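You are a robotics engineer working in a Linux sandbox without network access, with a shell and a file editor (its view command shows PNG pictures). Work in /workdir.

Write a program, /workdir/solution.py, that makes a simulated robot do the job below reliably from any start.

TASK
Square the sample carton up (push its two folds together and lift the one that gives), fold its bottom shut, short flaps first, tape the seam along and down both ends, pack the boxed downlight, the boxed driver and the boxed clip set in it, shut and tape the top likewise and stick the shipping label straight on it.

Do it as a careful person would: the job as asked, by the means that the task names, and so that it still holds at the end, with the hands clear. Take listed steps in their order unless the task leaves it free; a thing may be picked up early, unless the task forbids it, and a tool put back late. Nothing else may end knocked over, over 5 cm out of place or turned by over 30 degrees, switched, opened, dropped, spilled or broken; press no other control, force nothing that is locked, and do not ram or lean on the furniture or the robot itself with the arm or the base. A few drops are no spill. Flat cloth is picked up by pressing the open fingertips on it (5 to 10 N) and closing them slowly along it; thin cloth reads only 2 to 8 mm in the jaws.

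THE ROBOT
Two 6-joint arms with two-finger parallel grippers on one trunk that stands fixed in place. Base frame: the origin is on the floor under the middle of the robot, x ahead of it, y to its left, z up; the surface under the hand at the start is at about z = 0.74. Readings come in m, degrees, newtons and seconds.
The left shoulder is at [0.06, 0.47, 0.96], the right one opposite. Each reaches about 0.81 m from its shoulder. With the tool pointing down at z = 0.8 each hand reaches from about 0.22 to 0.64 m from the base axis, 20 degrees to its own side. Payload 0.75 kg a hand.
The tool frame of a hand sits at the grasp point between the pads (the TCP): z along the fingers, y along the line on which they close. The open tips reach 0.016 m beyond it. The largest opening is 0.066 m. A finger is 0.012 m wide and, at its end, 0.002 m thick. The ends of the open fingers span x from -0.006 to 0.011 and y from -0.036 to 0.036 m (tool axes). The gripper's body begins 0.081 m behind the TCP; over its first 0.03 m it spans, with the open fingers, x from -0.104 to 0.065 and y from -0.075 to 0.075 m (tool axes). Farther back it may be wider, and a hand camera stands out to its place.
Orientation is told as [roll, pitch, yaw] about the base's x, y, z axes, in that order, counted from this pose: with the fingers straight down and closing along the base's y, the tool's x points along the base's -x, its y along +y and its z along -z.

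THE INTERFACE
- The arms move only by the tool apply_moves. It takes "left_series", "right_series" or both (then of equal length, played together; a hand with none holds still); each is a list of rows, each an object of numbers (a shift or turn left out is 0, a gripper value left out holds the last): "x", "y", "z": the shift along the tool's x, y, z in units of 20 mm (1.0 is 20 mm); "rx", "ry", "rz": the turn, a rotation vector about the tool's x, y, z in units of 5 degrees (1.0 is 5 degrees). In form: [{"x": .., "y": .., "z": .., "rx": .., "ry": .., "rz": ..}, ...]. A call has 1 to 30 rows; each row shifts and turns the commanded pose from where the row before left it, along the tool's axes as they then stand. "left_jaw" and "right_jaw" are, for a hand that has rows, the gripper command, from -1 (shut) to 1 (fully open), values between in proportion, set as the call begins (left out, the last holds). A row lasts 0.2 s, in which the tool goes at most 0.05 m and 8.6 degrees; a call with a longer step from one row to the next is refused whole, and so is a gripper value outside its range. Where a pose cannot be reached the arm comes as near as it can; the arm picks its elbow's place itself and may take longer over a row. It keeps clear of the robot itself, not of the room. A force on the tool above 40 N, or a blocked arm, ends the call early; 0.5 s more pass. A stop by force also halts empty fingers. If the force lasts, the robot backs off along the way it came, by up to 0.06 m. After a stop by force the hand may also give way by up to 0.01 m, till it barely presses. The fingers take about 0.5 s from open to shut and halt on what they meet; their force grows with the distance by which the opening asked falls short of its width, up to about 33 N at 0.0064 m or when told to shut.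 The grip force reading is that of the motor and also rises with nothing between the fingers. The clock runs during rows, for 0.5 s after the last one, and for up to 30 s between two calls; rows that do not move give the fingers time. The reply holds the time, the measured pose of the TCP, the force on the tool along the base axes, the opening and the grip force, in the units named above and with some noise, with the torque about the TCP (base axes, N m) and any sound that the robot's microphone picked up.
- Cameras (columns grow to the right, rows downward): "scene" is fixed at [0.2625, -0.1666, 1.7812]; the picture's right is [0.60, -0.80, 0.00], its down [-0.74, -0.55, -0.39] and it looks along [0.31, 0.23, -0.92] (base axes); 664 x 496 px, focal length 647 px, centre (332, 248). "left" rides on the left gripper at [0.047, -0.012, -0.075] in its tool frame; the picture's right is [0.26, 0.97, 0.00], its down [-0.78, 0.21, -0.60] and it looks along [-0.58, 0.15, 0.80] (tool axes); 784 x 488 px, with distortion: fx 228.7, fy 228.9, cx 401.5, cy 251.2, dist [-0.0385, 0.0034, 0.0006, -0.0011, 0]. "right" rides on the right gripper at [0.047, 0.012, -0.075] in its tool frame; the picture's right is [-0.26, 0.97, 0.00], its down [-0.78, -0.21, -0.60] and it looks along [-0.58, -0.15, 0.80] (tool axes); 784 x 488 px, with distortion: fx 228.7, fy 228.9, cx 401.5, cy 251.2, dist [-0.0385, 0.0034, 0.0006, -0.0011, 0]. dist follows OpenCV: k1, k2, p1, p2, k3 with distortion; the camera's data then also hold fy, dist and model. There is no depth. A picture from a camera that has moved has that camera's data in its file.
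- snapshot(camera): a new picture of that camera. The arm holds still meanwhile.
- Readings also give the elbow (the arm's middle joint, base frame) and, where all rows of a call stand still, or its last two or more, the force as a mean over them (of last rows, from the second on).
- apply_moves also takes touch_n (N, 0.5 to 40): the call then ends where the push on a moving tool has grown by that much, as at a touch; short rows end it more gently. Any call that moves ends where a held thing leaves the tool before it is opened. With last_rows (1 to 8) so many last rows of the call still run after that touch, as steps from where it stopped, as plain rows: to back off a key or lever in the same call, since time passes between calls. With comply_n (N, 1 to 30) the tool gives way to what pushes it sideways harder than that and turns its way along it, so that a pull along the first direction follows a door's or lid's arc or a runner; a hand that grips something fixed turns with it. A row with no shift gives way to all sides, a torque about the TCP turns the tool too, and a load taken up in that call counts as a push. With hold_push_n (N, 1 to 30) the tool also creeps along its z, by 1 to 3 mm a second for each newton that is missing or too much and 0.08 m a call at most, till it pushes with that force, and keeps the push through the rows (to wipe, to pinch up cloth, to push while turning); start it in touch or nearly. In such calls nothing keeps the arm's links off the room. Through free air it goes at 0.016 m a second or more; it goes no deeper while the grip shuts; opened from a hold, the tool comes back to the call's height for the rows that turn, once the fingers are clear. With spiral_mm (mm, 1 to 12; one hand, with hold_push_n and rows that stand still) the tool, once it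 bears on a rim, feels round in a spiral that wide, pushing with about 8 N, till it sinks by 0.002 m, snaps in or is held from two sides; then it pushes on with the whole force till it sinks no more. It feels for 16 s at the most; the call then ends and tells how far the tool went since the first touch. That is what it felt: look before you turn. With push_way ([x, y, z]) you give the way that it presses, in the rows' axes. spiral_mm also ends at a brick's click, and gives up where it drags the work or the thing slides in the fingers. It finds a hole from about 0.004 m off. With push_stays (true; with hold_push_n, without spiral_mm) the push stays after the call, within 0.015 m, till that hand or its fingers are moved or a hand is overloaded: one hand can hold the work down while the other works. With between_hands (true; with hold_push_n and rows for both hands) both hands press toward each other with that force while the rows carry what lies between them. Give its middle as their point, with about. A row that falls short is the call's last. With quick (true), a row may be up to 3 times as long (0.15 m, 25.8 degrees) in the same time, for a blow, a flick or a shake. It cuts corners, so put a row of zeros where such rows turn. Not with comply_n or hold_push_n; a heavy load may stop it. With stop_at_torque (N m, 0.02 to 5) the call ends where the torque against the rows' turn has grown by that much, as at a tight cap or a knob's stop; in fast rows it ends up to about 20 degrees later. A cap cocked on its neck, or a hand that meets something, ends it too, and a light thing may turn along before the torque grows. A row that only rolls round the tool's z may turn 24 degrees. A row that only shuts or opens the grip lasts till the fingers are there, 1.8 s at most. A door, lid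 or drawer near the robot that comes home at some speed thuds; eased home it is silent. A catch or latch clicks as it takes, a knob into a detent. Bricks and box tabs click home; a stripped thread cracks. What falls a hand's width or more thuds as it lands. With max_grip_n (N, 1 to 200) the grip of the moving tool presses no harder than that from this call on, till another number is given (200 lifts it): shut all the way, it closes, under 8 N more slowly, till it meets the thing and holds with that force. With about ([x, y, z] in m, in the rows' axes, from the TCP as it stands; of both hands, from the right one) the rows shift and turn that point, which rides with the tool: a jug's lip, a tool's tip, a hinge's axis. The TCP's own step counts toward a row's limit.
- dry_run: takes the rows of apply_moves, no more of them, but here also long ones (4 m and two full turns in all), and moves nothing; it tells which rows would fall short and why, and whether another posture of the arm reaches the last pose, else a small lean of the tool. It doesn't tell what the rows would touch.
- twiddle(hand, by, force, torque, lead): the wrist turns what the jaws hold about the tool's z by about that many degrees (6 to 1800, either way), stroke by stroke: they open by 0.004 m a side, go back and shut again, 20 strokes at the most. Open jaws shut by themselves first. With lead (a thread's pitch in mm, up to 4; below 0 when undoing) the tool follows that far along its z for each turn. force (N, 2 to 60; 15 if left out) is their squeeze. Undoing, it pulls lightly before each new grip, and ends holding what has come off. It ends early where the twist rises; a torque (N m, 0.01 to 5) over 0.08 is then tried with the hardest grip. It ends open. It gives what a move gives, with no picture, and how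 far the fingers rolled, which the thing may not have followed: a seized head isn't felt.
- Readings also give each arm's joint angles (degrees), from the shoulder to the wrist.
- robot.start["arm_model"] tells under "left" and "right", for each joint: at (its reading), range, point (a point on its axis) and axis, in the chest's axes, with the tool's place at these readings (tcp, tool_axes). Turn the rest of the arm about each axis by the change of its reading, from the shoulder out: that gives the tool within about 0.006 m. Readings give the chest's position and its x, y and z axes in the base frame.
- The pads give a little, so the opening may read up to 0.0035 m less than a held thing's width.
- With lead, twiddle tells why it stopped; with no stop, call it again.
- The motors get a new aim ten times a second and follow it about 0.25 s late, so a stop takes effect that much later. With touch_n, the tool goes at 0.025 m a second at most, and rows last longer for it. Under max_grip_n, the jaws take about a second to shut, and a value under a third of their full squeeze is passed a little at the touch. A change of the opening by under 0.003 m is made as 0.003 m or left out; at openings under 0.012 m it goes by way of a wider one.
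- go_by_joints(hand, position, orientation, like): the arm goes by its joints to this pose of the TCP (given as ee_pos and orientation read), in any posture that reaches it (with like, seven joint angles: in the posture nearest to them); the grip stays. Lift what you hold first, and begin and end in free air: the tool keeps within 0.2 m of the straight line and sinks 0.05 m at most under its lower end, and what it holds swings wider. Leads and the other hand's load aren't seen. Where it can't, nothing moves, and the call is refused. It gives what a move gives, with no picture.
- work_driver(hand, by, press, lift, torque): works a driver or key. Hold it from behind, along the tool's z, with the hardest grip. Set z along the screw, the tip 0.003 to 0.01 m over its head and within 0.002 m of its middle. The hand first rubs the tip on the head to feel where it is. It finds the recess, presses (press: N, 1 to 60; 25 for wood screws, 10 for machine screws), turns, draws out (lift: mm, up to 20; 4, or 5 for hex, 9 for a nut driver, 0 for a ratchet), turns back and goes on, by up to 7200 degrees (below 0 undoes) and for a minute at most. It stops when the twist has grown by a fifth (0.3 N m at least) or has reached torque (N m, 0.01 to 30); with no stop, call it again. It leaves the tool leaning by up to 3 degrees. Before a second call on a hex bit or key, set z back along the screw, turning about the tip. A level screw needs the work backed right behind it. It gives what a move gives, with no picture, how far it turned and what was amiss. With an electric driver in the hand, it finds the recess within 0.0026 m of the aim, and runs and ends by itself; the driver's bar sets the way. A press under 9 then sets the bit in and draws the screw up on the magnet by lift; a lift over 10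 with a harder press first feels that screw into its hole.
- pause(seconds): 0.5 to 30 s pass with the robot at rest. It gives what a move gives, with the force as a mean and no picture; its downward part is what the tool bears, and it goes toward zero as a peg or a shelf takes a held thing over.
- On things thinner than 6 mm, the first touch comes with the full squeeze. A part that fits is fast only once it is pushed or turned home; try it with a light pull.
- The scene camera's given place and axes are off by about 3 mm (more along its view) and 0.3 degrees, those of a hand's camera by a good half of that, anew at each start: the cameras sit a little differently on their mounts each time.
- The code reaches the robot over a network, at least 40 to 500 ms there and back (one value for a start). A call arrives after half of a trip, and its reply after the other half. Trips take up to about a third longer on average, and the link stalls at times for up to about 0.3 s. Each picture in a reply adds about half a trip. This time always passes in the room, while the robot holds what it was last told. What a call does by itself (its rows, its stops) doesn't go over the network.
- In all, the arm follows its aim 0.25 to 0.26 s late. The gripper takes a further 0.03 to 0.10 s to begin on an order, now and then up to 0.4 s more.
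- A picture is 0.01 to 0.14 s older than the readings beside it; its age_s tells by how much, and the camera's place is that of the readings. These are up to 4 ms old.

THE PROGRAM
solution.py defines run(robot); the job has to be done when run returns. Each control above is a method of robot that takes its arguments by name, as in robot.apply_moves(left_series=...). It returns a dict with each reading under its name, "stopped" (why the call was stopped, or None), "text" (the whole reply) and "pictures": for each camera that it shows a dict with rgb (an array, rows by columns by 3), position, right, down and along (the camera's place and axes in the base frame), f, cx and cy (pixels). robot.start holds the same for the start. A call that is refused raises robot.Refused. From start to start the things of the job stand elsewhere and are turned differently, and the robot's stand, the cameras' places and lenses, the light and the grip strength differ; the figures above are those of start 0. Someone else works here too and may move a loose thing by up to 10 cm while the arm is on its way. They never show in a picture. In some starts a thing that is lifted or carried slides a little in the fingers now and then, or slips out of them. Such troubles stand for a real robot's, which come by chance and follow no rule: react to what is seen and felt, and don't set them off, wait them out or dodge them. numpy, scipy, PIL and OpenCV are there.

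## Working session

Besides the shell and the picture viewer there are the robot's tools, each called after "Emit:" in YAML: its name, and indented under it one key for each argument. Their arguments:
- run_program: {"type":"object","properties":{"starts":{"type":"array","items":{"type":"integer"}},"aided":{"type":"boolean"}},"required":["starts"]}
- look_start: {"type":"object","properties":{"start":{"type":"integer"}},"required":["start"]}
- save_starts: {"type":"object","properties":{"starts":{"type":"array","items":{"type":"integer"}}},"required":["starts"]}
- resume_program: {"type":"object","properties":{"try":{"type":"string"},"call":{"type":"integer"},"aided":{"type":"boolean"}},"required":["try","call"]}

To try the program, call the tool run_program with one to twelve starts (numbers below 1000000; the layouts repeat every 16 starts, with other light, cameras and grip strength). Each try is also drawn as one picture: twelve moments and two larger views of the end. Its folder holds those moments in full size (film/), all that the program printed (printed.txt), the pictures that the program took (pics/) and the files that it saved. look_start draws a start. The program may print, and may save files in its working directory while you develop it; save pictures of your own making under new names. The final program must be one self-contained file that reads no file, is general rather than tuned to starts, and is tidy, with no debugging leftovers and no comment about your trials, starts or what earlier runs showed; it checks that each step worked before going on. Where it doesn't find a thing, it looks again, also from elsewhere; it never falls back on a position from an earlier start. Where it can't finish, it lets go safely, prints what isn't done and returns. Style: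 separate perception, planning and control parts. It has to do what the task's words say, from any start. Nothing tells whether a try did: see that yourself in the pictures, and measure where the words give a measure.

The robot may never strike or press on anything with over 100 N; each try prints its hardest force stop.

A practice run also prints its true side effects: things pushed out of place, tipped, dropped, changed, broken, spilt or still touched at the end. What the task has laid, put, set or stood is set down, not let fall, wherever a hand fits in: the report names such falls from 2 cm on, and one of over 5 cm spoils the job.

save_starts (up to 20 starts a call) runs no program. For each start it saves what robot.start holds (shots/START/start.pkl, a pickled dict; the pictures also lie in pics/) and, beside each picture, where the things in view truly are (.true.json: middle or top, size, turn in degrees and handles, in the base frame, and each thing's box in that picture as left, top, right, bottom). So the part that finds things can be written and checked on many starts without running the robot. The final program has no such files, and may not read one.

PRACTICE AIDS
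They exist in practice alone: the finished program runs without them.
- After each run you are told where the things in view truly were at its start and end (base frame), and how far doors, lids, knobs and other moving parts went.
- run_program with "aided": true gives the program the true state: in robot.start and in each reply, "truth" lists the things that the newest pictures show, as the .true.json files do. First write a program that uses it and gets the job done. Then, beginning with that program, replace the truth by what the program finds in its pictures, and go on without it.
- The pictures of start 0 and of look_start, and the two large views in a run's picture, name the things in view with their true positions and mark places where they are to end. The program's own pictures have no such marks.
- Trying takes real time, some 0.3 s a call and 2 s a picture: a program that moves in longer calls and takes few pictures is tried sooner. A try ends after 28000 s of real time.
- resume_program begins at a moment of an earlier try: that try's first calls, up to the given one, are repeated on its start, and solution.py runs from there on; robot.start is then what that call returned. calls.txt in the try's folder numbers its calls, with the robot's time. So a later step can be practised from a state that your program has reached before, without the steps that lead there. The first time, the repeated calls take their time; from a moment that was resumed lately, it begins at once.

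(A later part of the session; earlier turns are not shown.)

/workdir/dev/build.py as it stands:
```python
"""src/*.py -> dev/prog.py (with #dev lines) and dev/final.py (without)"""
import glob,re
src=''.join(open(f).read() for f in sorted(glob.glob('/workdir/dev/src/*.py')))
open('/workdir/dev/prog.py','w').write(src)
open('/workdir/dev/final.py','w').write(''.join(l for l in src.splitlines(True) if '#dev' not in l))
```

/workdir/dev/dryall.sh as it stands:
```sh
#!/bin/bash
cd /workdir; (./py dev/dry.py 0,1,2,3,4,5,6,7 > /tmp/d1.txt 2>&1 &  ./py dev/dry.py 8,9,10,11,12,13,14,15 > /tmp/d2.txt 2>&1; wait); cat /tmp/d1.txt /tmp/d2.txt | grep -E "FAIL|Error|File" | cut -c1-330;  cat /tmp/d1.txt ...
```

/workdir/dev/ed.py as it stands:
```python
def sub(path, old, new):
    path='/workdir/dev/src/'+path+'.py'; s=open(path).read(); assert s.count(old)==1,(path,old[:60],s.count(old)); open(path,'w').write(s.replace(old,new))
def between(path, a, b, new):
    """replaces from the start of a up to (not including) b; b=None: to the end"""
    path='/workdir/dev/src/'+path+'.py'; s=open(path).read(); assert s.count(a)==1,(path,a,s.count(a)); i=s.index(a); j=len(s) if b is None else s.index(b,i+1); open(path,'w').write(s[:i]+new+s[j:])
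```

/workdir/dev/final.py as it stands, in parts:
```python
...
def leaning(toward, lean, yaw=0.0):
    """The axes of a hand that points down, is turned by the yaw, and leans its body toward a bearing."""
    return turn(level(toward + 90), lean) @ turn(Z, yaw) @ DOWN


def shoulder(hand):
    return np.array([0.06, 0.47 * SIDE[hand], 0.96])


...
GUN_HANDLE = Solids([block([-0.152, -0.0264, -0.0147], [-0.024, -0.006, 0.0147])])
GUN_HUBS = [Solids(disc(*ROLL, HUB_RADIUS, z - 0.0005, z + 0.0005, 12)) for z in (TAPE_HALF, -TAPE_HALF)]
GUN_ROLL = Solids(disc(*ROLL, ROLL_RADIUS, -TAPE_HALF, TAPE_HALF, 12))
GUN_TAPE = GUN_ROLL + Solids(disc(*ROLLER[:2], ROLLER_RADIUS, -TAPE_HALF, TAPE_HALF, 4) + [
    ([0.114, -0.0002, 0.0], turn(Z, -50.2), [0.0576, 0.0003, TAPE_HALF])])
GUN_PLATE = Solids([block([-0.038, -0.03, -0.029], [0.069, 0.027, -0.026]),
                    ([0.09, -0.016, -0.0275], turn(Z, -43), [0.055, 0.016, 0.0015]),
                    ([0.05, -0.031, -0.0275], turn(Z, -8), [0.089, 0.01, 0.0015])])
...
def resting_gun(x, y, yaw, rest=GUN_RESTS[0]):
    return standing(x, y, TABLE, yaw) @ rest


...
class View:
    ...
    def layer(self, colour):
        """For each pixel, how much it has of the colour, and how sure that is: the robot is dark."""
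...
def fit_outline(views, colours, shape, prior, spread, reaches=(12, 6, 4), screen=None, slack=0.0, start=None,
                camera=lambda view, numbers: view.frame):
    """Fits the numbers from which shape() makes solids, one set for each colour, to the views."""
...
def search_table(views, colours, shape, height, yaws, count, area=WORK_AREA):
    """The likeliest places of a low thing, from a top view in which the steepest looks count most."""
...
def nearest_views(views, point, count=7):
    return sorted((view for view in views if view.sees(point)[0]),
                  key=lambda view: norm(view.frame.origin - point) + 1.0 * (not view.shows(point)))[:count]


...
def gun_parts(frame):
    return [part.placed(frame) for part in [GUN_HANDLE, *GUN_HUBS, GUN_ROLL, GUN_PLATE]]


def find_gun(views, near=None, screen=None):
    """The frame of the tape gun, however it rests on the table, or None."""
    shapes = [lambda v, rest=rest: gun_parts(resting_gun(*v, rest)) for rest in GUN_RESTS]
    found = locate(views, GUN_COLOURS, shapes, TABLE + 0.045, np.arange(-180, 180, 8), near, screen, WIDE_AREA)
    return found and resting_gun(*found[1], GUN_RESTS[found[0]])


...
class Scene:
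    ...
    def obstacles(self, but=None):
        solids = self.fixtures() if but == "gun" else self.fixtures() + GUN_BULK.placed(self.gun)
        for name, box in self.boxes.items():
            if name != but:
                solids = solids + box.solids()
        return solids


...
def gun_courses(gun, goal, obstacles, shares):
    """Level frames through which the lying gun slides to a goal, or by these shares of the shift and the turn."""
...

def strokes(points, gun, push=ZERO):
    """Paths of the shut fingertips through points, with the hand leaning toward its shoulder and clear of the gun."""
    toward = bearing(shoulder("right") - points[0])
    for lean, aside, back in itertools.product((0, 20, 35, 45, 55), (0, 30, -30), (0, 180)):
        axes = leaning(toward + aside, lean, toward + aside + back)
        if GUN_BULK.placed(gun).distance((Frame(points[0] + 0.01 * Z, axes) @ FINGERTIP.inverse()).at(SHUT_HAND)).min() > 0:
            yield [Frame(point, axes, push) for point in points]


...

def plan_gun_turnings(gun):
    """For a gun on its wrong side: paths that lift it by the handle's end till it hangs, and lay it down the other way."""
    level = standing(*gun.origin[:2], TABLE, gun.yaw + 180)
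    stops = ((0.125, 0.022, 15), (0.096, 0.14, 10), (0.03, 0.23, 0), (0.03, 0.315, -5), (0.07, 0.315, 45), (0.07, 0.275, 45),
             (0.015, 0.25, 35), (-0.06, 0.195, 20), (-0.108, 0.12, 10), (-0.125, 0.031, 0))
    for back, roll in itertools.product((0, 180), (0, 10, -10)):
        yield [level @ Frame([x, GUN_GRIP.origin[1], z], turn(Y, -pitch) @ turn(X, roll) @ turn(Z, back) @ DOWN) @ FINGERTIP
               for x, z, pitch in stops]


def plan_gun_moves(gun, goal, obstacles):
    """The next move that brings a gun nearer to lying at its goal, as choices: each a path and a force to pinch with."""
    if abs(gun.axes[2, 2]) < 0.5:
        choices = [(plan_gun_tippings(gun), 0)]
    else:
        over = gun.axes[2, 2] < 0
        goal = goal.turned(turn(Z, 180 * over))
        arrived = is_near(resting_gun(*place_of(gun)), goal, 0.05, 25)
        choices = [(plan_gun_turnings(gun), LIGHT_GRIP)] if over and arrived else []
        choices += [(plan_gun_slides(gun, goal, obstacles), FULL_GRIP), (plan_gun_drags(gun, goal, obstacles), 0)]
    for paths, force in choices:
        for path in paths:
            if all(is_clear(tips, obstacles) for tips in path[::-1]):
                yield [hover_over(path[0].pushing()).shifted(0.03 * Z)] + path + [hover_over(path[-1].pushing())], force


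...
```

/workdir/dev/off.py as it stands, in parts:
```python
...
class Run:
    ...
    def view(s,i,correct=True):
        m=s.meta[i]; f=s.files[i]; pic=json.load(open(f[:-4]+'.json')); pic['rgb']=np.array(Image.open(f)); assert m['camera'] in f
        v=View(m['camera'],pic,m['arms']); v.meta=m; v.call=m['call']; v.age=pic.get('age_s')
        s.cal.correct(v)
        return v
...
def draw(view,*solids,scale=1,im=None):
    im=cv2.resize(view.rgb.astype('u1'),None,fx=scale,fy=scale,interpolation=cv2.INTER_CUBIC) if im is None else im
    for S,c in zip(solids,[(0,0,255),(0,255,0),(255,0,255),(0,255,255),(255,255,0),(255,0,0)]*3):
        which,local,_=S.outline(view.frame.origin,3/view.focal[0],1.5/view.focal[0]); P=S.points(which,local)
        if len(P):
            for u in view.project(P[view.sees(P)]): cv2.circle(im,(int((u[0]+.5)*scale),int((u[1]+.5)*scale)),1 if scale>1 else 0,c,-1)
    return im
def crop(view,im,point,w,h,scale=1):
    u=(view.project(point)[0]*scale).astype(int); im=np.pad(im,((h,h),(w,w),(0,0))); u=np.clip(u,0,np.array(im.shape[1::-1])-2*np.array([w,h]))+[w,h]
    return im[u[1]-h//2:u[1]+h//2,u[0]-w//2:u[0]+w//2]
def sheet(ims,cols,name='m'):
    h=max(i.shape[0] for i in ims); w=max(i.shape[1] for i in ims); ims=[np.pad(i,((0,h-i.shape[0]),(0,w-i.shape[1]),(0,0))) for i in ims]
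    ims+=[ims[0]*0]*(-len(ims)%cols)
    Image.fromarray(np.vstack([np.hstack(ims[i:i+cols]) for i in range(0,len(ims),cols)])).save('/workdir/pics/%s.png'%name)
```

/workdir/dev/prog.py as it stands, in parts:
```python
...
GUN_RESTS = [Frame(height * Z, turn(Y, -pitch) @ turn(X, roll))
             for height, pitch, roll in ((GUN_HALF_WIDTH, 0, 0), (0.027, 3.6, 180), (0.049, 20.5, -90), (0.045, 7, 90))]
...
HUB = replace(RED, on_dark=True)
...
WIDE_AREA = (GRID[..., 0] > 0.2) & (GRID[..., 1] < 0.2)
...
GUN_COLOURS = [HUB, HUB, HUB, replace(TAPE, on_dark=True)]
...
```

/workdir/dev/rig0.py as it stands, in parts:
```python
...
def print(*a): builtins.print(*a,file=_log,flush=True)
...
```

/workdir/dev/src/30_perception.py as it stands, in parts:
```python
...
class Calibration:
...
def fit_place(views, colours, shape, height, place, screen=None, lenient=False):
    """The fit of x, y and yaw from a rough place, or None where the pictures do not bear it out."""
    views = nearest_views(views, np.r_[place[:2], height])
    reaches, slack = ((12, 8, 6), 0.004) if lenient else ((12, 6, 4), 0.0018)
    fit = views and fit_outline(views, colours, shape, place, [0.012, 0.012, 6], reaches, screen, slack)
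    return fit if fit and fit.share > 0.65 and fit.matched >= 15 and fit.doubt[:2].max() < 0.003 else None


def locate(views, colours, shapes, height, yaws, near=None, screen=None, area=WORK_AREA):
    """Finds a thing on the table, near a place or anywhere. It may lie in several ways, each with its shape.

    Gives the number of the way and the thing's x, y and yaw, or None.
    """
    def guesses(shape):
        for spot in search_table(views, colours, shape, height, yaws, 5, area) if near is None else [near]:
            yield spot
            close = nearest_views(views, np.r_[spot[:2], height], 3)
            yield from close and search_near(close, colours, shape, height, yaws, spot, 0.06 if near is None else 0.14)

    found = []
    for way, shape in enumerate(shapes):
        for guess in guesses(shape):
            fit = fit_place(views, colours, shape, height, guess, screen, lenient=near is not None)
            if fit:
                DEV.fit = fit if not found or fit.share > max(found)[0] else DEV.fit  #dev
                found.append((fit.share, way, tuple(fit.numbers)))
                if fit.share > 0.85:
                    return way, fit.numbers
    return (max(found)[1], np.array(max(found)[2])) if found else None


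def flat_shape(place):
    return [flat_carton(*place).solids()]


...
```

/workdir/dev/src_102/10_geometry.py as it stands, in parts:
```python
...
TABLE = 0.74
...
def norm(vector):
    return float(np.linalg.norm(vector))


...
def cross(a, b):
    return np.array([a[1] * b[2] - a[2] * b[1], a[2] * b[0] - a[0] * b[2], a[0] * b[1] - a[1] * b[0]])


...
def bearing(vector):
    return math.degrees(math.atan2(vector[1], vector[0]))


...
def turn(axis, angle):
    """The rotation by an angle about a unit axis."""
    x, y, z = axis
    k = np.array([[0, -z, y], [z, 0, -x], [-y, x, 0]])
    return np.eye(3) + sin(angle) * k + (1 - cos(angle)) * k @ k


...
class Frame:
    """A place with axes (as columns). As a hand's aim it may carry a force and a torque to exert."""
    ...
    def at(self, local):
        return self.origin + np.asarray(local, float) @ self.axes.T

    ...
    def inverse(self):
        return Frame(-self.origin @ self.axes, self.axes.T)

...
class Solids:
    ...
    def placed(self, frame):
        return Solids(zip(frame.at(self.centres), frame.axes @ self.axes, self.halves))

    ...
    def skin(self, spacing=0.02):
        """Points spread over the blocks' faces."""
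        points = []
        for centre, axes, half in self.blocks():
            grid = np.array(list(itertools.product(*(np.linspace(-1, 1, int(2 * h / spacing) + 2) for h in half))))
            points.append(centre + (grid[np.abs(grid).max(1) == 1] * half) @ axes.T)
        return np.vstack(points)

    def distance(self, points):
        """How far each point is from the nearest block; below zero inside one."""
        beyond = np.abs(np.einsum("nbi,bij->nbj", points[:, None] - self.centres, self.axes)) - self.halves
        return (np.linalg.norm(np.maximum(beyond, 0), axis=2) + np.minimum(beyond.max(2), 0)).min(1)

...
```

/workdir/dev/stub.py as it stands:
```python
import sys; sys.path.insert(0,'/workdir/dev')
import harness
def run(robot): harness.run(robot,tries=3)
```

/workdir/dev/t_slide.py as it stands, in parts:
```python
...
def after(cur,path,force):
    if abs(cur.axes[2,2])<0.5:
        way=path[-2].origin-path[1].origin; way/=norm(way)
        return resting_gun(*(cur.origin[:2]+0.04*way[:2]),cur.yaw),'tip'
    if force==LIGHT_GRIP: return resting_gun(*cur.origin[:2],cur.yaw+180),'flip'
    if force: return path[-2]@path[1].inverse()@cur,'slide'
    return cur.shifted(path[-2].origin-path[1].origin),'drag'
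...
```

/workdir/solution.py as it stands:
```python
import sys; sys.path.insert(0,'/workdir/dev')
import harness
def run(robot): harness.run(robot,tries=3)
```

```bash
cd /workdir; cat dev/src/50_control.py
```

```text
# ======================================================================================
# Control
# ======================================================================================

ROW_TIME, MOST_ROWS, FAST = 0.2, 30, 0.24


class Arm:
    """One arm: where it truly is, where it is meant to be, and the command that gets it there.

    The joints are springs with friction. A command therefore lies beyond the aim by what they give
    under the arm's weight, the load and the force to exert, plus a trim learnt in free air.
    """
    STIFFNESS = np.array([88.0, 250.0, 245.0, 58.0, 100.0, 35.0])
    STICTION = np.array([0.23, 0.49, 0.43, 0.11, 0.09, 0.22])
    SAG_AT_WRIST = np.array([0.0, 1.45, 1.25, 0.0, 0.0, 0.0])
    SAG_AT_TCP = np.array([0.0, 0.65, 0.8, 2.4, 1.6, 0.0])

    def __init__(self, hand, calibration, reply):
        self.hand, self.calibration = hand, calibration
        self.trim, self.heading, self.grip_limit = np.zeros(6), np.zeros(6), FULL_GRIP
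        self.note(reply)
        self.give_up_aim()
        self.unload()

    def unload(self):
        self.tool, self.load, self.weight, self.weight_centre = FINGERTIP, None, 0.0, ZERO

    def note(self, reply):
        """Takes in the readings. The pose is read more finely than the joints, and so refines them."""
        axes = Rotation.from_euler("xyz", reply[self.hand + "_orientation"], degrees=True).as_matrix() @ DOWN
        self.reading = Frame(reply[self.hand + "_ee_pos"], axes)
        joints = np.delete(reply[self.hand + "_joint angles"], 2)
        posture = Posture(self.hand, joints)
        miss = posture.tcp.offset_to(self.reading)
        scale = np.array([1e4] * 3 + [math.degrees(20)] * 3)
        slope = posture.jacobian(posture.tcp.origin) * scale[:, None] * math.radians(1)
        miss = np.r_[miss[:3], np.radians(miss[3:])] * scale
        self.joints = joints + np.linalg.solve(slope.T @ slope + np.eye(6) / 0.05 ** 2, slope.T @ miss)
        self.opening = reply[self.hand + "_opening"]
        self.force = np.array(reply[self.hand + "_wrist_force"])
        self.torque = np.array(reply[self.hand + "_ft_torque"])

    def give_up_aim(self):
        self.command, self.planned, self.push, self.twist = self.reading, self.joints, ZERO, ZERO

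    @property
    def parked(self):
        return norm(self.planned - PARKED) < 5

    @property
    def tcp(self):
        return self.calibration.true_tcp(self.hand, self.joints)

    @property
    def pose(self):
        return self.tcp @ self.tool

    @property
    def aim(self):
        return (self.calibration.true_tcp(self.hand, self.planned) @ self.tool).pushing(self.push, self.twist)

    def course(self, frames, start=None, margin=1.0):
        """The joint readings at which the tool stands in each of some closely spaced frames."""
        offsets, foot, _ = self.calibration.of_arm(self.hand)
        tcps = [(frame @ self.tool.inverse()).shifted(-foot) for frame in frames]
        start = self.planned if start is None else start
        return [joints - offsets for joints in trace(self.hand, start + offsets, tcps, margin)]

    def spare(self, frames, start=None):
        """The least that the joints keep from their stops, and the wrist from straight, along a path."""
        try:
            path = ([self.aim] if start is None else []) + list(frames)
            course = self.course(densify([path], 0.03)[0], start, -30)
        except OutOfReach:
            return -math.inf
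        bend = np.sign((self.planned if start is None else start)[4])
        offsets = self.calibration.of_arm(self.hand)[0]
        return min(min(joint_margin(joints), joint_margin(joints + offsets), bend * joints[4]) for joints in course)

    def can_follow(self, frames, margin=4.0):
        return self.spare(frames) >= margin

    def can_hurry(self, way, then=()):
        """Whether the tool can go a way fast with no sudden swing of a joint, and then follow a path."""
        try:
            course = self.course(densify([[self.aim] + way], FAST * ROW_TIME)[0])
        except OutOfReach:
            return False
        return np.abs(np.diff([self.planned] + course, axis=0)).max() < 35 and self.can_follow(way + list(then))

    def postures(self, frame):
        """The joint readings that put the tool in a frame: with the wrist bent as usual, and flipped."""
        offsets, foot, _ = self.calibration.of_arm(self.hand)
        return [joints - offsets for joints in joint_solutions(self.hand, (frame @ self.tool.inverse()).shifted(-foot))]

    def best_spare(self, frames):
        return max((self.spare(frames[:1] + frames, joints) for joints in self.postures(frames[0])), default=-math.inf)

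    def posture_for(self, frames):
        """The joint readings at the first frame from which the arm follows the rest with most to spare."""
        path = list(frames[:1]) + list(frames)
        options = [(self.spare(path, joints), joints) for joints in self.postures(path[0])]
        spare, joints = max(options, key=lambda option: option[0], default=(0.0, None))
        DEV.log("   postures", options) if spare < 1 else None  #dev
        if spare < 1:
            raise OutOfReach(f"no posture of the {self.hand} arm suits the path from {np.round(path[0].origin, 2)}")
        return joints

    def springs(self, joints, push, twist):
        """By how much the joints give under the load and while the tool exerts a force and a torque."""
        posture = Posture(self.hand, joints + self.calibration.of_arm(self.hand)[0])
        torque = posture.jacobian((posture.tcp @ self.tool).origin).T @ np.r_[push, twist]
        torque += self.weight * posture.jacobian(posture.tcp.at(self.weight_centre))[2]
        return (np.degrees(torque / self.STIFFNESS) + self.SAG_AT_WRIST * posture.jacobian(posture.wrist)[2]
                + self.SAG_AT_TCP * posture.jacobian(posture.tcp.origin)[2])

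    def lead(self, joints, push=ZERO, twist=ZERO):
        """Makes these joints the aim, and gives the joints to command for it."""
        sprung = joints + self.springs(joints, push, twist)
        step = sprung - self.planned - self.springs(self.planned, self.push, self.twist)
        self.heading = np.where(np.abs(step) > 0.02, np.sign(step), self.heading)
        self.planned, self.push, self.twist = joints, push, twist
        led = sprung + self.STICTION * self.heading + self.trim
        self.led = np.clip(led, *JOINT_RANGES.T)  #dev
        return np.clip(led, *JOINT_RANGES.T)

    def correct(self):
        """Trims away what the arm now misses its aim by. For free air only."""
        miss = self.planned - self.joints
        self.trim = np.clip(self.trim + 0.9 * miss, -2.0, 2.0)
        self.heading = np.where(np.abs(miss) > 0.03, np.sign(miss), self.heading)

    def row(self, command):
        change = Frame().offset_to(self.command.inverse() @ command)
        self.command = command
        return dict(zip(("x", "y", "z", "rx", "ry", "rz"), map(float, change / ([0.02] * 3 + [5.0] * 3))))


class Rig:
    """Both arms and the cameras. All moves are given as true frames of the hands' tools."""

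    def __init__(self, robot):
        self.robot, self.calibration = robot, Calibration()
        self.arms = {hand: Arm(hand, self.calibration, robot.start) for hand in HANDS}
        self.left, self.right = self.arms.values()
        self.heard, self.at_rest = [], True

    def call(self, name, **arguments):
        try:
            reply = getattr(self.robot, name)(**arguments)
        except self.robot.Refused as refusal:
            raise OutOfReach(str(refusal)) from refusal
        for arm in self.arms.values():
            arm.note(reply)
        self.at_rest = name == "pause"
        if reply.get("heard"):
            self.heard.append(str(reply["heard"]))
        return reply

    def times_heard(self, sound):
        return sum(heard.count(sound) for heard in self.heard)

    def look(self, camera):
        if not self.at_rest:
            self.wait(0.9)
        picture = self.robot.snapshot(camera=camera)["pictures"][camera]
        view = View(camera, picture, {hand: (arm.joints, arm.opening) for hand, arm in self.arms.items()})
        DEV.saw(self, view)  #dev
        return self.calibration.correct(view)

    def look_around(self, *hands):
        """Views from the scene camera, from the parked hands and from the named ones."""
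        return [self.look(camera) for camera in ("scene",) + HANDS
                if camera not in HANDS or camera in hands or self.arms[camera].parked]

    def wait(self, seconds):
        while seconds > 0:
            self.call("pause", seconds=min(seconds, 30))
            seconds -= 30

    def move(self, speed=0.15, settle=False, jaws=None, **paths):
        """Takes each named hand's tool through its frames, the hands in step. Jaws are given as openings."""
        arms = [self.arms[hand] for hand in paths]
        dense = densify([[arm.aim] + list(paths[arm.hand]) for arm in arms], speed * ROW_TIME)
        courses = [arm.course(frames) for arm, frames in zip(arms, dense)]
        commands = [[Posture(arm.hand, arm.lead(joints, frame.push, frame.twist)).tcp for joints, frame in zip(course, frames)]
                    for arm, course, frames in zip(arms, courses, dense)]
        self.play(arms, [rest + rest[-1:] * (3 if settle else 1) for rest in commands], jaws or {})
        DEV.moved(self, arms, settle)  #dev
        if settle:
            self.settle(*paths)

    def play(self, arms, commands, jaws):
        """Sends commanded poses as rows. It goes on where only something has slid off a hand that carries nothing."""
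        while commands[0]:
            commands, done = densify([[arm.command] + rest for arm, rest in zip(arms, commands)], 0.048, 8.2), MOST_ROWS
            series = {arm.hand + "_series": [arm.row(command) for command in rest[:done]] for arm, rest in zip(arms, commands)}
            series.update({hand + "_jaw": 2 * opening / WIDEST - 1 for hand, opening in jaws.items()})
            stop = self.call("apply_moves", **series)["stopped"]
            slid = stop and re.search(r"row (\d+) \((\w+) hand\): the held thing left", stop)
            if slid and self.arms[slid[2]] in arms and not self.arms[slid[2]].load:
                done = int(slid[1]) - 1
                self.take_up(arms)
            else:
                self.check(stop, arms)
            commands = [rest[done:] for rest in commands]

    def take_up(self, moving):
        """A stop drops the commands of both arms. One that stood pressing on something does so again."""
        for arm in self.arms.values():
            dropped, arm.command = arm.command, arm.reading
            if arm not in moving and arm.push.any():
                self.call("apply_moves", **{arm.hand + "_series": [
                    arm.row(command) for command in densify([[arm.reading, dropped, dropped]], 0.01)[0]]})

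    def check(self, stop, moving):
        if stop:
            self.take_up(moving)
            for arm in moving:
                arm.give_up_aim()
            raise Trouble(f"a move was stopped: {stop}")

    def settle(self, *hands):
        """Brings hands that stand in free air onto their aims."""
        for most in (0.025, 0.012, 0.012):
            misses = {arm: arm.pose.offset_to(arm.aim) for arm in map(self.arms.get, hands)}
            off = [arm for arm, miss in misses.items() if norm(miss[:3]) > 0.001 or norm(miss[3:]) > 1]
            for arm in off:
                DEV.log("   SETTLE", arm.hand, most, misses[arm][:3] * 1000, arm.force) if norm(misses[arm][:3]) > 0.5 * most else None  #dev
                if norm(misses[arm][:3]) > most:
                    arm.trim = np.zeros(6)
                    raise Trouble(f"the {arm.hand} hand is held up by something")
                arm.correct()
            if off:
                self.move(**{arm.hand: [arm.aim] * 3 for arm in off})

    def press(self, way, **aims):
        """Brings tools up against surfaces with their aims' forces; gives how much farther that way each one lay.
        The force rises at the last, so that friction in the joints does not eat it up if the surface gives."""
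        farther = dict.fromkeys(aims, 0.0)
        for _ in range(2):
            self.move(**{hand: [aim.shifted(farther[hand] * way).pushing(aim.push - ease * way) for ease in (2, 0, 0)]
                         for hand, aim in aims.items()}, speed=0.02)
            farther = {hand: (self.arms[hand].pose.origin - aim.origin) @ way for hand, aim in aims.items()}
        return farther

    def swing(self, hand, joints):
        """Takes an arm to these joint readings by its joints, which may bend the wrist the other way.
        Where the robot finds no way there, it goes in stages."""
        try:
            self.go_by_joints(self.arms[hand], joints)
        except OutOfReach:
            for stage in np.linspace(self.arms[hand].joints, joints, 4)[1:]:
                self.go_by_joints(self.arms[hand], stage)

    def go_by_joints(self, arm, joints):
        arm.trim = np.zeros(6)
        led = arm.lead(np.array(joints, float))
        command = Posture(arm.hand, led).tcp
        orientation = Rotation.from_matrix(command.axes @ DOWN).as_euler("xyz", degrees=True)
        try:
            reply = self.call("go_by_joints", hand=arm.hand, position=command.origin.tolist(),
                              orientation=orientation.tolist(), like=np.insert(led, 2, 0.0).tolist())
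        except OutOfReach:
            arm.planned = arm.joints
            raise
        arm.command = command
        self.check(reply["stopped"], [arm])

    def grip(self, hand, opening, force=FULL_GRIP):
        """Sets the jaws, to press with this force at the most, and waits for them."""
        arm = self.arms[hand]
        limit, arm.grip_limit = {} if force == arm.grip_limit else {"max_grip_n": force}, force
        self.call("apply_moves", **{hand + "_series": [{}] * (8 if limit else 4), hand + "_jaw": 2 * opening / WIDEST - 1}, **limit)
```

```bash
cat /tmp/bash_jobs.1000/c0f25a139efe/stdout; cat /tmp/lost_before.txt | sed 's/array//g;s/  */ /g;s/\.,/,/g' | cut -c1-230; ps aux --sort=-%mem | head -5 | cut -c1-150; free -m
```

```text
dev/dry_more.py:7:def tape_wall(s,end):
dev/dry_more.py:8:    F=s.carton.frame; s.see_held_gun(); s.rig.move(right=[F@on_wall(end,WALL_START,gap=0.006),F@on_wall(end,WALL_START,14,4.5)]+[F@on_wall(end,z,17,4.5) for z in WALL_RUNS[end]]+[F@on_wall(end,WALL_RUNS[end][-1],3,gap=0.012)]); s.pries+=1
dev/dry_more.py:11:DryJob.see_held_gun,DryJob.see_gun,DryJob.tape_wall=see_held_gun,see_gun,tape_wall
dev/dry_more.py:24:if FROM: DryJob.return_gun=lambda s:None; DryJob.tape_seam=lambda s:(s.rig.move(left=[s.left.aim.pushing().shifted(0.06*Z)]),s.park('left'))
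dev/final_090.py:2454:        self.persist(self.tape_seam, ("right",), 2)
dev/final_090.py:2520:    def tape_wall(self, end):
dev/final_090.py:2562:    def tape_seam(self):
dev/final_090.py:2567:        self.tape_wall(-1)
dev/final_090.py:2571:        self.tape_wall(1)
_start10 [ 667 -130 805] yaw 116.0 tilt 90 | ['None (53s)', 'None (60s)']
_start12 [ 752 -752 789] yaw 115.0 tilt 90 | ['None (55s)', '(([ 755, -756, 789.]), 115, 0, 200, 245) (75s)']
1_start2 [ 737 -512 769] yaw 136.0 tilt 0 | ['None (70s)', '(([ 747, -505, 769.]), 137, 1, 154, 205) (76s)']
1_start2 [ 561 -178 805] yaw 114.0 tilt 36 | ['None (72s)', 'None (69s)']
1_start3 [ 479 -467 1030] yaw -44.0 tilt 91 | ['(([618, -72, 769.]), 100, 1, 89, 97) (12s)', '(([618, -72, 769.]), 100, 1, 89, 97) (13s)']
1_start3 [ 702 -427 769] yaw 176.0 tilt 0 | ['(([ 706, -421, 769.]), 176, 1, 62, 66) (12s)', '(([ 706, -422, 769.]), 176, 1, 152, 189) (71s)']
1_start3 [ 582 -658 789] yaw 120.0 tilt 90 | ['None (64s)', '(([ 587, -657, 789.]), 119, 0, 149, 213) (74s)']
1_start5 [ 682 -426 769] yaw 140.0 tilt 0 | ['(([ 684, -424, 769.]), 140, 1, 62, 71) (12s)', '(([ 684, -427, 769.]), 140, 1, 174, 214) (73s)']
1_start5 [ 759 -451 769] yaw 135.0 tilt 0 | ['None (52s)', '(([ 760, -453, 769.]), 135, 1, 145, 184) (64s)']
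1_start5 [ 673 -373 769] yaw 127.0 tilt 0 | ['(([ 676, -372, 769.]), 127, 1, 69, 80) (11s)', '(([ 675, -373, 769.]), 128, 1, 127, 170) (83s)']
1_start6 [ 685 -168 769] yaw 133.0 tilt 0 | ['(([ 684, -168, 769.]), 133, 1, 78, 83) (12s)', '(([ 684, -168, 769.]), 133, 1, 78, 83) (13s)']
1_start6 [ 723 -684 769] yaw 175.0 tilt 179 | ['None (55s)', '(([ 718, -684, 767.]), 174, -1, 136, 197) (61s)']
1_start6 [ 607 -727 789] yaw 114.0 tilt 90 | ['None (56s)', '(([ 605, -728, 789.]), 114, 0, 109, 156) (85s)']
1_start8 [ 664 -152 769] yaw 127.0 tilt 0 | ['(([ 664, -154, 769.]), 127, 1, 61, 65) (13s)', '(([ 664, -154, 769.]), 127, 1, 61, 65) (14s)']
1_start8 [ 764 -796 769] yaw 68.0 tilt 0 | ['None (69s)', '(([ 767, -794, 769.]), 67, 1, 154, 207) (72s)']
1_start9 [ 733 -199 789] yaw 155.0 tilt 90 | ['(([ 735, -202, 789.]), 156, 0, 52, 59) (43s)', '(([ 736, -202, 789.]), 156, 0, 88, 102) (45s)']
USER       PID %CPU %MEM    VSZ   RSS TTY      STAT START   TIME COMMAND
               total        used        free      shared  buff/cache   available
Mem:            3984         740        2967          13         557        3244
Swap:              0           0           0
```

```bash
cd /workdir; cat > /tmp/e.py <<'E'
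from ed import *
between('47_plan_tape','def strokes(','def plan_gun_turnings','''def strokes(spots, gun):
    """Paths of the shut fingertips through spots, with the hand leaning toward its shoulder and clear of the gun."""
    first = spots[0].origin
    toward = bearing(shoulder("right") - first)
    for lean, aside, back in itertools.product((0, 20, 35, 45, 55), (0, 30, -30), (0, 180)):
        axes = leaning(toward + aside, lean, toward + aside + back)
        if GUN_BULK.placed(gun).distance((Frame(first + 0.01 * Z, axes) @ FINGERTIP.inverse()).at(SHUT_HAND)).min() > 0:
            yield [Frame(spot.origin, axes, spot.push) for spot in spots]


def plan_gun_drags(gun, goal, obstacles):
    """For a gun whose handle is out of reach: paths on which the fingertips press on its side and draw it nearer."""
    for course, along in itertools.product(gun_courses(gun, goal, obstacles, ((1, 0), (0.5, 0))), (0.03, 0.07)):
        yield from strokes([frame @ Frame([along, 0.0, TAPE_HALF + 0.002], push=-12 * Z) for frame in course], gun)


def plan_gun_tippings(gun, obstacles):
    """For a gun that stands on edge: paths on which the fingertips press on its roll and rock it over.

    It goes on to its plate if there is room on that side, and if it stays within reach.
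    """
    def rocked(way, angle):
        edge = Frame(np.r_[top[:2], TABLE] + TAPE_HALF * way)
        return edge @ Frame(axes=turn(np.cross(Z, way), angle)) @ edge.inverse()

    top = gun.at([*ROLL, 0]) + ROLL_RADIUS * Z
    for way in sorted((-gun.axes[:, 2], gun.axes[:, 2]), key=lambda way: norm(top + 0.075 * way - shoulder("right")) > 0.77):
        if obstacles.distance(GUN_BULK.placed(rocked(way, 90) @ gun).skin()).min() > 0:
            spot = Frame(top + 0.011 * way, push=-12 * Z)
            yield from strokes([rocked(way, angle) @ spot for angle in range(0, 49, 8)], gun)


''')
sub('47_plan_tape','plan_gun_tippings(gun), 0)','plan_gun_tippings(gun, obstacles), 0)')
E
./py /tmp/e.py; sed -n '/^class Frame/,/^def /p' dev/src/10_geometry.py | head -70; sed -i 's/def tape_wall(s,end):/def tape_wall(s,end,torque):/; s/WALL_START\b/WALL_STARTS[end]/g' dev/dry_more.py; grep -n "def hover_over" -A4 dev/src/*.py
```

```text
class Frame:
    """A place with axes (as columns). As a hand's aim it may carry a force and a torque to exert."""

    def __init__(self, origin=ZERO, axes=np.eye(3), push=ZERO, twist=ZERO):
        self.origin, self.axes = np.array(origin, float), np.array(axes, float)
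        self.push, self.twist = np.array(push, float), np.array(twist, float)

    def __matmul__(self, inner):
        return Frame(self.at(inner.origin), self.axes @ inner.axes, self.axes @ inner.push, self.axes @ inner.twist)

    @property
    def yaw(self):
        return bearing(self.axes[:, 0])

    def at(self, local):
        return self.origin + np.asarray(local, float) @ self.axes.T

    def local(self, point):
        return (np.asarray(point, float) - self.origin) @ self.axes

    def inverse(self):
        return Frame(-self.origin @ self.axes, self.axes.T)

    def shifted(self, shift):
        return Frame(self.origin + shift, self.axes, self.push, self.twist)

    def turned(self, rotation):
        return Frame(self.origin, rotation @ self.axes, self.push, self.twist)

    def nudged(self, change):
        """Shifted by the first three numbers and turned by the last three."""
        return self.shifted(change[:3]).turned(spin(change[3:]))

    def pushing(self, push=ZERO, twist=ZERO):
        return Frame(self.origin, self.axes, push, twist)

    def offset_to(self, other):
        return np.r_[other.origin - self.origin, rotvec(other.axes @ self.axes.T)]

    def blend(self, other, share):
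        return self.nudged(share * self.offset_to(other)).pushing(
            self.push + share * (other.push - self.push), self.twist + share * (other.twist - self.twist))


def place_of(frame):
dev/src/42_plan_room.py:112:def hover_over(tips):
dev/src/42_plan_room.py-113-    return tips.shifted(0.035 * Z - 0.05 * tips.axes[:, 2])
dev/src/42_plan_room.py-114-
dev/src/42_plan_room.py-115-
dev/src/42_plan_room.py-116-def within_reach(hand, tips, margin=3.0):
```

```bash
cat /tmp/lost_after.txt | sed 's/array//g;s/  */ /g;s/\.,/,/g' | cut -c1-230; ps aux --sort=-%cpu | head -4 | cut -c1-100; cat /tmp/bash_jobs.1000/c0f25a139efe/rc
```

```text
USER       PID %CPU %MEM    VSZ   RSS TTY      STAT START   TIME COMMAND
```

```bash
cd /workdir; python3 dev/build.py; sed -i 's/^LANDED=.*/LANDED=[(752,-752,115,2),(582,-658,120,2),(607,-727,114,2),(733,-199,155,2),(677,-662,-3,2),(781,-648,134,2),(600,-500,100,3)]/' dev/t_slide.py; sed -i "s/return resting_gun(\*(cur.origin\[:2\]+0.04\*way\[:2\]),cur.yaw),'tip'/up=way@cur.axes[:,2]<0; return resting_gun(*(cur.origin[:2]+0.075*way[:2]),cur.yaw,GUN_RESTS[0 if up else 1]),'tip'+'+-'[not up]/" dev/t_slide.py; timeout 400 ./py dev/t_slide.py 0,5
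```

```text
0 [ 499. -357.    5.] tip-+drag+slide+flip(3) tip++slide(1) tip++drag+slide(2) x tip++slide(1) tip-+drag+slide+flip(3) tip++slide(1)
5 [ 399. -307.    5.] tip-+drag+slide+flip(3) tip++slide(1) tip++drag+slide(2) x tip++slide(1) tip-+drag+slide+flip(3) tip++slide(1)
```

```bash
cd /workdir; dev/dryall.sh 2>&1 | tail -20; cat /tmp/lost_after.txt | sed 's/array//g;s/  */ /g;s/\.,/,/g' | cut -c1-230
```

```text
B near (pick_box) 30 x6;B near (set_down) 31 x4;G left (tape_top) 10 x32;hands (dab) 9 x16;hands (fold_short_flaps) 2 x32;hands (press) 4 x32;l carton (put_in) -2 x48;l downlight (overbend) 6 x2;l downlight (tumble) 5 x1;l fixt (bend_far_flap) 8 x14;l fixt (pick_box) 5 x4;l joint (pick_box) 4 x1;l joint (press_label) 4 x1;l joint (put_in) 1 x1;l joint (set_down) 4 x1;r carton (lay_label) -1 x16;r fixt (lay_label) 8 x6;r joint (pick_box) 3 x1;r sing (tape_top) 6 x3;_start10 [ 667 -130 805] yaw 116.0 tilt 90 | ['None (57s)', 'None (61s)']
_start12 [ 752 -752 789] yaw 115.0 tilt 90 | ['(([ 746, -757, 789.]), 112, 0, 59, 77) (58s)', '(([ 755, -757, 789.]), 115, 0, 251, 297) (76s)']
1_start2 [ 737 -512 769] yaw 136.0 tilt 0 | ['(([ 743, -509, 769.]), 136, 1, 40, 49) (67s)', '(([ 747, -506, 769.]), 136, 1, 161, 231) (74s)']
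1_start2 [ 561 -178 805] yaw 114.0 tilt 36 | ['None (68s)', 'None (66s)']
1_start3 [ 479 -467 1030] yaw -44.0 tilt 91 | ['(([618, -72, 769.]), 100, 1, 102, 141) (68s)', '(([618, -72, 769.]), 100, 1, 102, 141) (65s)']
1_start3 [ 702 -427 769] yaw 176.0 tilt 0 | ['(([ 707, -421, 769.]), 176, 1, 69, 88) (68s)', '(([ 707, -422, 769.]), 176, 1, 183, 274) (71s)']
1_start3 [ 582 -658 789] yaw 120.0 tilt 90 | ['None (57s)', '(([ 587, -657, 789.]), 120, 0, 178, 259) (60s)']
1_start5 [ 682 -426 769] yaw 140.0 tilt 0 | ['(([ 685, -425, 769.]), 141, 1, 79, 103) (60s)', '(([ 684, -427, 769.]), 140, 1, 210, 292) (59s)']
1_start5 [ 759 -451 769] yaw 135.0 tilt 0 | ['(([ 764, -452, 769.]), 132, 1, 20, 29) (49s)', '(([ 761, -454, 769.]), 134, 1, 177, 243) (60s)']
1_start5 [ 673 -373 769] yaw 127.0 tilt 0 | ['(([ 677, -373, 769.]), 127, 1, 79, 101) (49s)', '(([ 676, -374, 769.]), 127, 1, 148, 209) (59s)']
1_start6 [ 685 -168 769] yaw 133.0 tilt 0 | ['(([ 684, -169, 769.]), 133, 1, 95, 115) (52s)', '(([ 684, -169, 769.]), 133, 1, 94, 117) (55s)']
1_start6 [ 723 -684 769] yaw 175.0 tilt 179 | ['None (49s)', '(([ 720, -684, 767.]), 174, -1, 176, 251) (62s)']
1_start6 [ 607 -727 789] yaw 114.0 tilt 90 | ['None (52s)', '(([ 604, -729, 789.]), 114, 0, 148, 203) (109s)']
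1_start8 [ 664 -152 769] yaw 127.0 tilt 0 | ['(([ 665, -155, 769.]), 127, 1, 69, 86) (54s)', '(([ 665, -155, 769.]), 127, 1, 69, 86) (89s)']
1_start8 [ 764 -796 769] yaw 68.0 tilt 0 | ['None (120s)', '(([ 767, -795, 769.]), 67, 1, 193, 272) (124s)']
1_start9 [ 733 -199 789] yaw 155.0 tilt 90 | ['(([ 736, -202, 789.]), 155, 0, 61, 71) (72s)', '(([ 736, -202, 789.]), 156, 0, 97, 114) (81s)']
```

```bash
cd /workdir; cat > /tmp/e.py <<'E'
from ed import *
sub('30_perception','''    return [part.placed(frame) for part in [GUN_HANDLE, *GUN_HUBS, GUN_TAPE, GUN_PLATE]]''','''    """The parts of the gun as they show from above; the strip of tape does so only when the gun stands on edge."""
    tape = GUN_TAPE if abs(frame.axes[2, 2]) < 0.5 else GUN_ROLL
    return [part.placed(frame) for part in [GUN_HANDLE, *GUN_HUBS, tape, GUN_PLATE]]''')
between('30_perception','''    found = []
    for way, shape in enumerate(shapes):''','\n\ndef flat_shape','''    found = []
    for way, shape in enumerate(shapes):
        for guess in guesses(shape):
            for lenient, worth in ((False, 1.0), (True, 0.65)) if near is None else ((True, 1.0),):
                fit = fit_place(views, colours, shape, height, guess, screen, lenient)
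                if fit:
                    DEV.fit = fit if not found or worth * fit.share > max(found)[0] else DEV.fit  #dev
                    found.append((worth * fit.share, way, tuple(fit.numbers)))
                    break
            if found and max(found)[0] > 0.85:
                return way, fit.numbers
    return (max(found)[1], np.array(max(found)[2])) if found else None
''')
E
./py /tmp/e.py; python3 dev/build.py; sed -n '/^def locate/,/^def flat_shape/p' dev/src/30_perception.py; grep -n "gun" runs/102_start40/log.txt | tail -8 | cut -c1-160; grep -n "TROUBLE" runs/102_start40/log.txt | cut -c1-150 | head
```

```text
def locate(views, colours, shapes, height, yaws, near=None, screen=None, area=WORK_AREA):
    """Finds a thing on the table, near a place or anywhere. It may lie in several ways, each with its shape.

    Gives the number of the way and the thing's x, y and yaw, or None.
    """
    def guesses(shape):
        for spot in search_table(views, colours, shape, height, yaws, 5, area) if near is None else [near]:
            yield spot
            close = nearest_views(views, np.r_[spot[:2], height], 3)
            yield from close and search_near(close, colours, shape, height, yaws, spot, 0.06 if near is None else 0.14)

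    found = []
    for way, shape in enumerate(shapes):
        for guess in guesses(shape):
            for lenient, worth in ((False, 1.0), (True, 0.65)) if near is None else ((True, 1.0),):
                fit = fit_place(views, colours, shape, height, guess, screen, lenient)
                if fit:
                    DEV.fit = fit if not found or worth * fit.share > max(found)[0] else DEV.fit  #dev
                    found.append((worth * fit.share, way, tuple(fit.numbers)))
                    break
            if found and max(found)[0] > 0.85:
                return way, fit.numbers
    return (max(found)[1], np.array(max(found)[2])) if found else None


def flat_shape(place):
169:707/1894 ELSEWHERE tape gun right 237/247 doubt 0.3 [232] []
170:724/1951 TROUBLE Trouble the tape gun is not to be seen take_gun:2812 see_gun:2385 search:2349
173:729/1983 ELSEWHERE tape gun right 118/127 doubt 0.5 [113] []
174:746/2041 TROUBLE Trouble the tape gun is not to be seen take_gun:2812 see_gun:2385 search:2349
177:751/2072 ELSEWHERE tape gun right 119/128 doubt 0.5 [114] []
178:768/2130 TROUBLE Trouble the tape gun is not to be seen take_gun:2812 see_gun:2385 search:2349
180:768/2130 TROUBLE Trouble the tape gun is not to be seen seal:2758 tape_seam:2946 persist:2272 take_gun:2812 see_gun:2385
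182:772/2168 EXC prog.Trouble: the tape gun is not to be seen
122:396/889 TROUBLE Trouble a move was stopped: stopped in row 13 (right hand): the held thing left the tool; the commanded pose is now the measured o
127:441/1017 TROUBLE Trouble the tape gun is not to be seen return_gun:2836 bring_gun:2787 see_gun:2385 search:2349
132:482/1164 TROUBLE Trouble the tape gun is not to be seen return_gun:2836 bring_gun:2787 see_gun:2385 search:2349
138:528/1300 TROUBLE Trouble the tape gun is not to be seen take_gun:2812 see_gun:2385 search:2349
142:550/1389 TROUBLE Trouble the tape gun is not to be seen take_gun:2812 see_gun:2385 search:2349
146:572/1479 TROUBLE Trouble the tape gun is not to be seen take_gun:2812 see_gun:2385 search:2349
148:572/1479 TROUBLE Trouble the tape gun is not to be seen seal:2758 tape_seam:2946 persist:2272 take_gun:2812 see_gun:2385
154:626/1626 TROUBLE Trouble the tape gun is not to be seen take_gun:2812 see_gun:2385 search:2349
158:648/1715 TROUBLE Trouble the tape gun is not to be seen take_gun:2812 see_gun:2385 search:2349
162:670/1805 TROUBLE Trouble the tape gun is not to be seen take_gun:2812 see_gun:2385 search:2349
```

```bash
cd /workdir; cat > /tmp/t3.py <<'E'
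from off import *
class D:
    def log(s,*a): pass
prog.DEV=D()
r=Run('102_start40'); vs=[r.view(i) for i,m in enumerate(r.meta) if 400<m['call']<=441]; S=r.job.scene
for V in (vs[-8:],):
    t=time.time(); g=find_gun(V,screen=S.obstacles(but='gun')); f=prog.DEV.fit; print([v.call for v in V],g and (g.origin*1000,g.yaw,g.axes[2,2]),f.matched,f.expected,time.time()-t)
E
./py /tmp/t3.py; cp dev/stub.py solution.py; rm -rf dev/src_103; cp -r dev/src dev/src_103
```

```text
Traceback (most recent call last):
  File "/tmp/t3.py", line 7, in <module>
    t=time.time(); g=find_gun(V,screen=S.obstacles(but='gun')); f=prog.DEV.fit; print([v.call for v in V],g and (g.origin*1000,g.yaw,g.axes[2,2]),f.matched,f.expected,time.time()-t)
                                                                  ^^^^^^^^^^^^
AttributeError: 'D' object has no attribute 'fit'
```

```bash
cd /workdir; cat > /tmp/t3.py <<'E'
from off import *
class D:
    def log(s,*a): pass
prog.DEV=D()
r=Run('102_start40'); vs=[r.view(i) for i,m in enumerate(r.meta) if 400<m['call']<=441]; S=r.job.scene
print([(v.call,v.camera) for v in vs])
shape=lambda v: gun_parts(resting_gun(*v,GUN_RESTS[2])); P=np.array([0.677,-0.662,-3]); H=TABLE+0.045
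V=nearest_views(vs[-8:],np.r_[P[:2],H]); print([v.call for v in V])
for reaches,slack in (((12,8,6),0.004),((12,6,4),0.0018)):
    f=fit_outline(V,GUN_COLOURS,shape,P,[0.012,0.012,6],reaches,S.obstacles(but='gun'),slack); print(f.numbers*[1e3,1e3,1],f.matched,f.expected,f.doubt*1000)
    for v in V:
        g=fit_outline([v],GUN_COLOURS,shape,f.numbers,[1e-5,1e-5,1e-3],reaches,S.obstacles(but='gun'),slack); print('  ',v.call,g.matched,g.expected,end='')
    print()
print([p*[1e3,1e3,1] for p in search_table(vs[-8:],GUN_COLOURS,shape,H,np.arange(-180,180,8),5,WIDE_AREA)])
ims=[crop(v,draw(v,*shape(f.numbers),scale=3),np.r_[P[:2],H],400,400,3) for v in V[:4]]
def lay(v):
    a,b=v.layer(HUB)[0],v.layer(GUN_COLOURS[3])[0]
    return cv2.resize(np.dstack([a,b,v.clear*.4])*255,None,fx=3,fy=3).astype('u1')
ims+=[crop(v,lay(v),np.r_[P[:2],H],400,400,3) for v in V[:4]]; sheet(ims,4)
E
./py /tmp/t3.py
```

```text
[(402, 'scene'), (403, 'left'), (404, 'right'), (405, 'scene'), (406, 'left'), (407, 'right'), (410, 'right'), (413, 'right'), (416, 'right'), (419, 'right'), (422, 'right'), (427, 'left'), (430, 'left'), (433, 'left'), (436, 'left'), (439, 'left')]
[419, 422, 416, 430, 427, 433]
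[ 679.7 -660.7   -3.5] 162 282 [  0.4   0.3 218.2]
   419 47 82   422 47 80   416 30 48   430 13 26   427 16 23   433 10 23
[ 679.7 -660.7   -3.4] 117 283 [  0.3   0.2 157.1]
   419 27 82   422 44 80   416 24 48   430 8 26   427 9 23   433 5 23
[array([ 680., -672.,  -12.]), array([ 784., -712.,  156.]), array([ 748., -676.,  -44.]), array([ 548., -592.,  140.]), array([ 512., -628.,  164.])]
```

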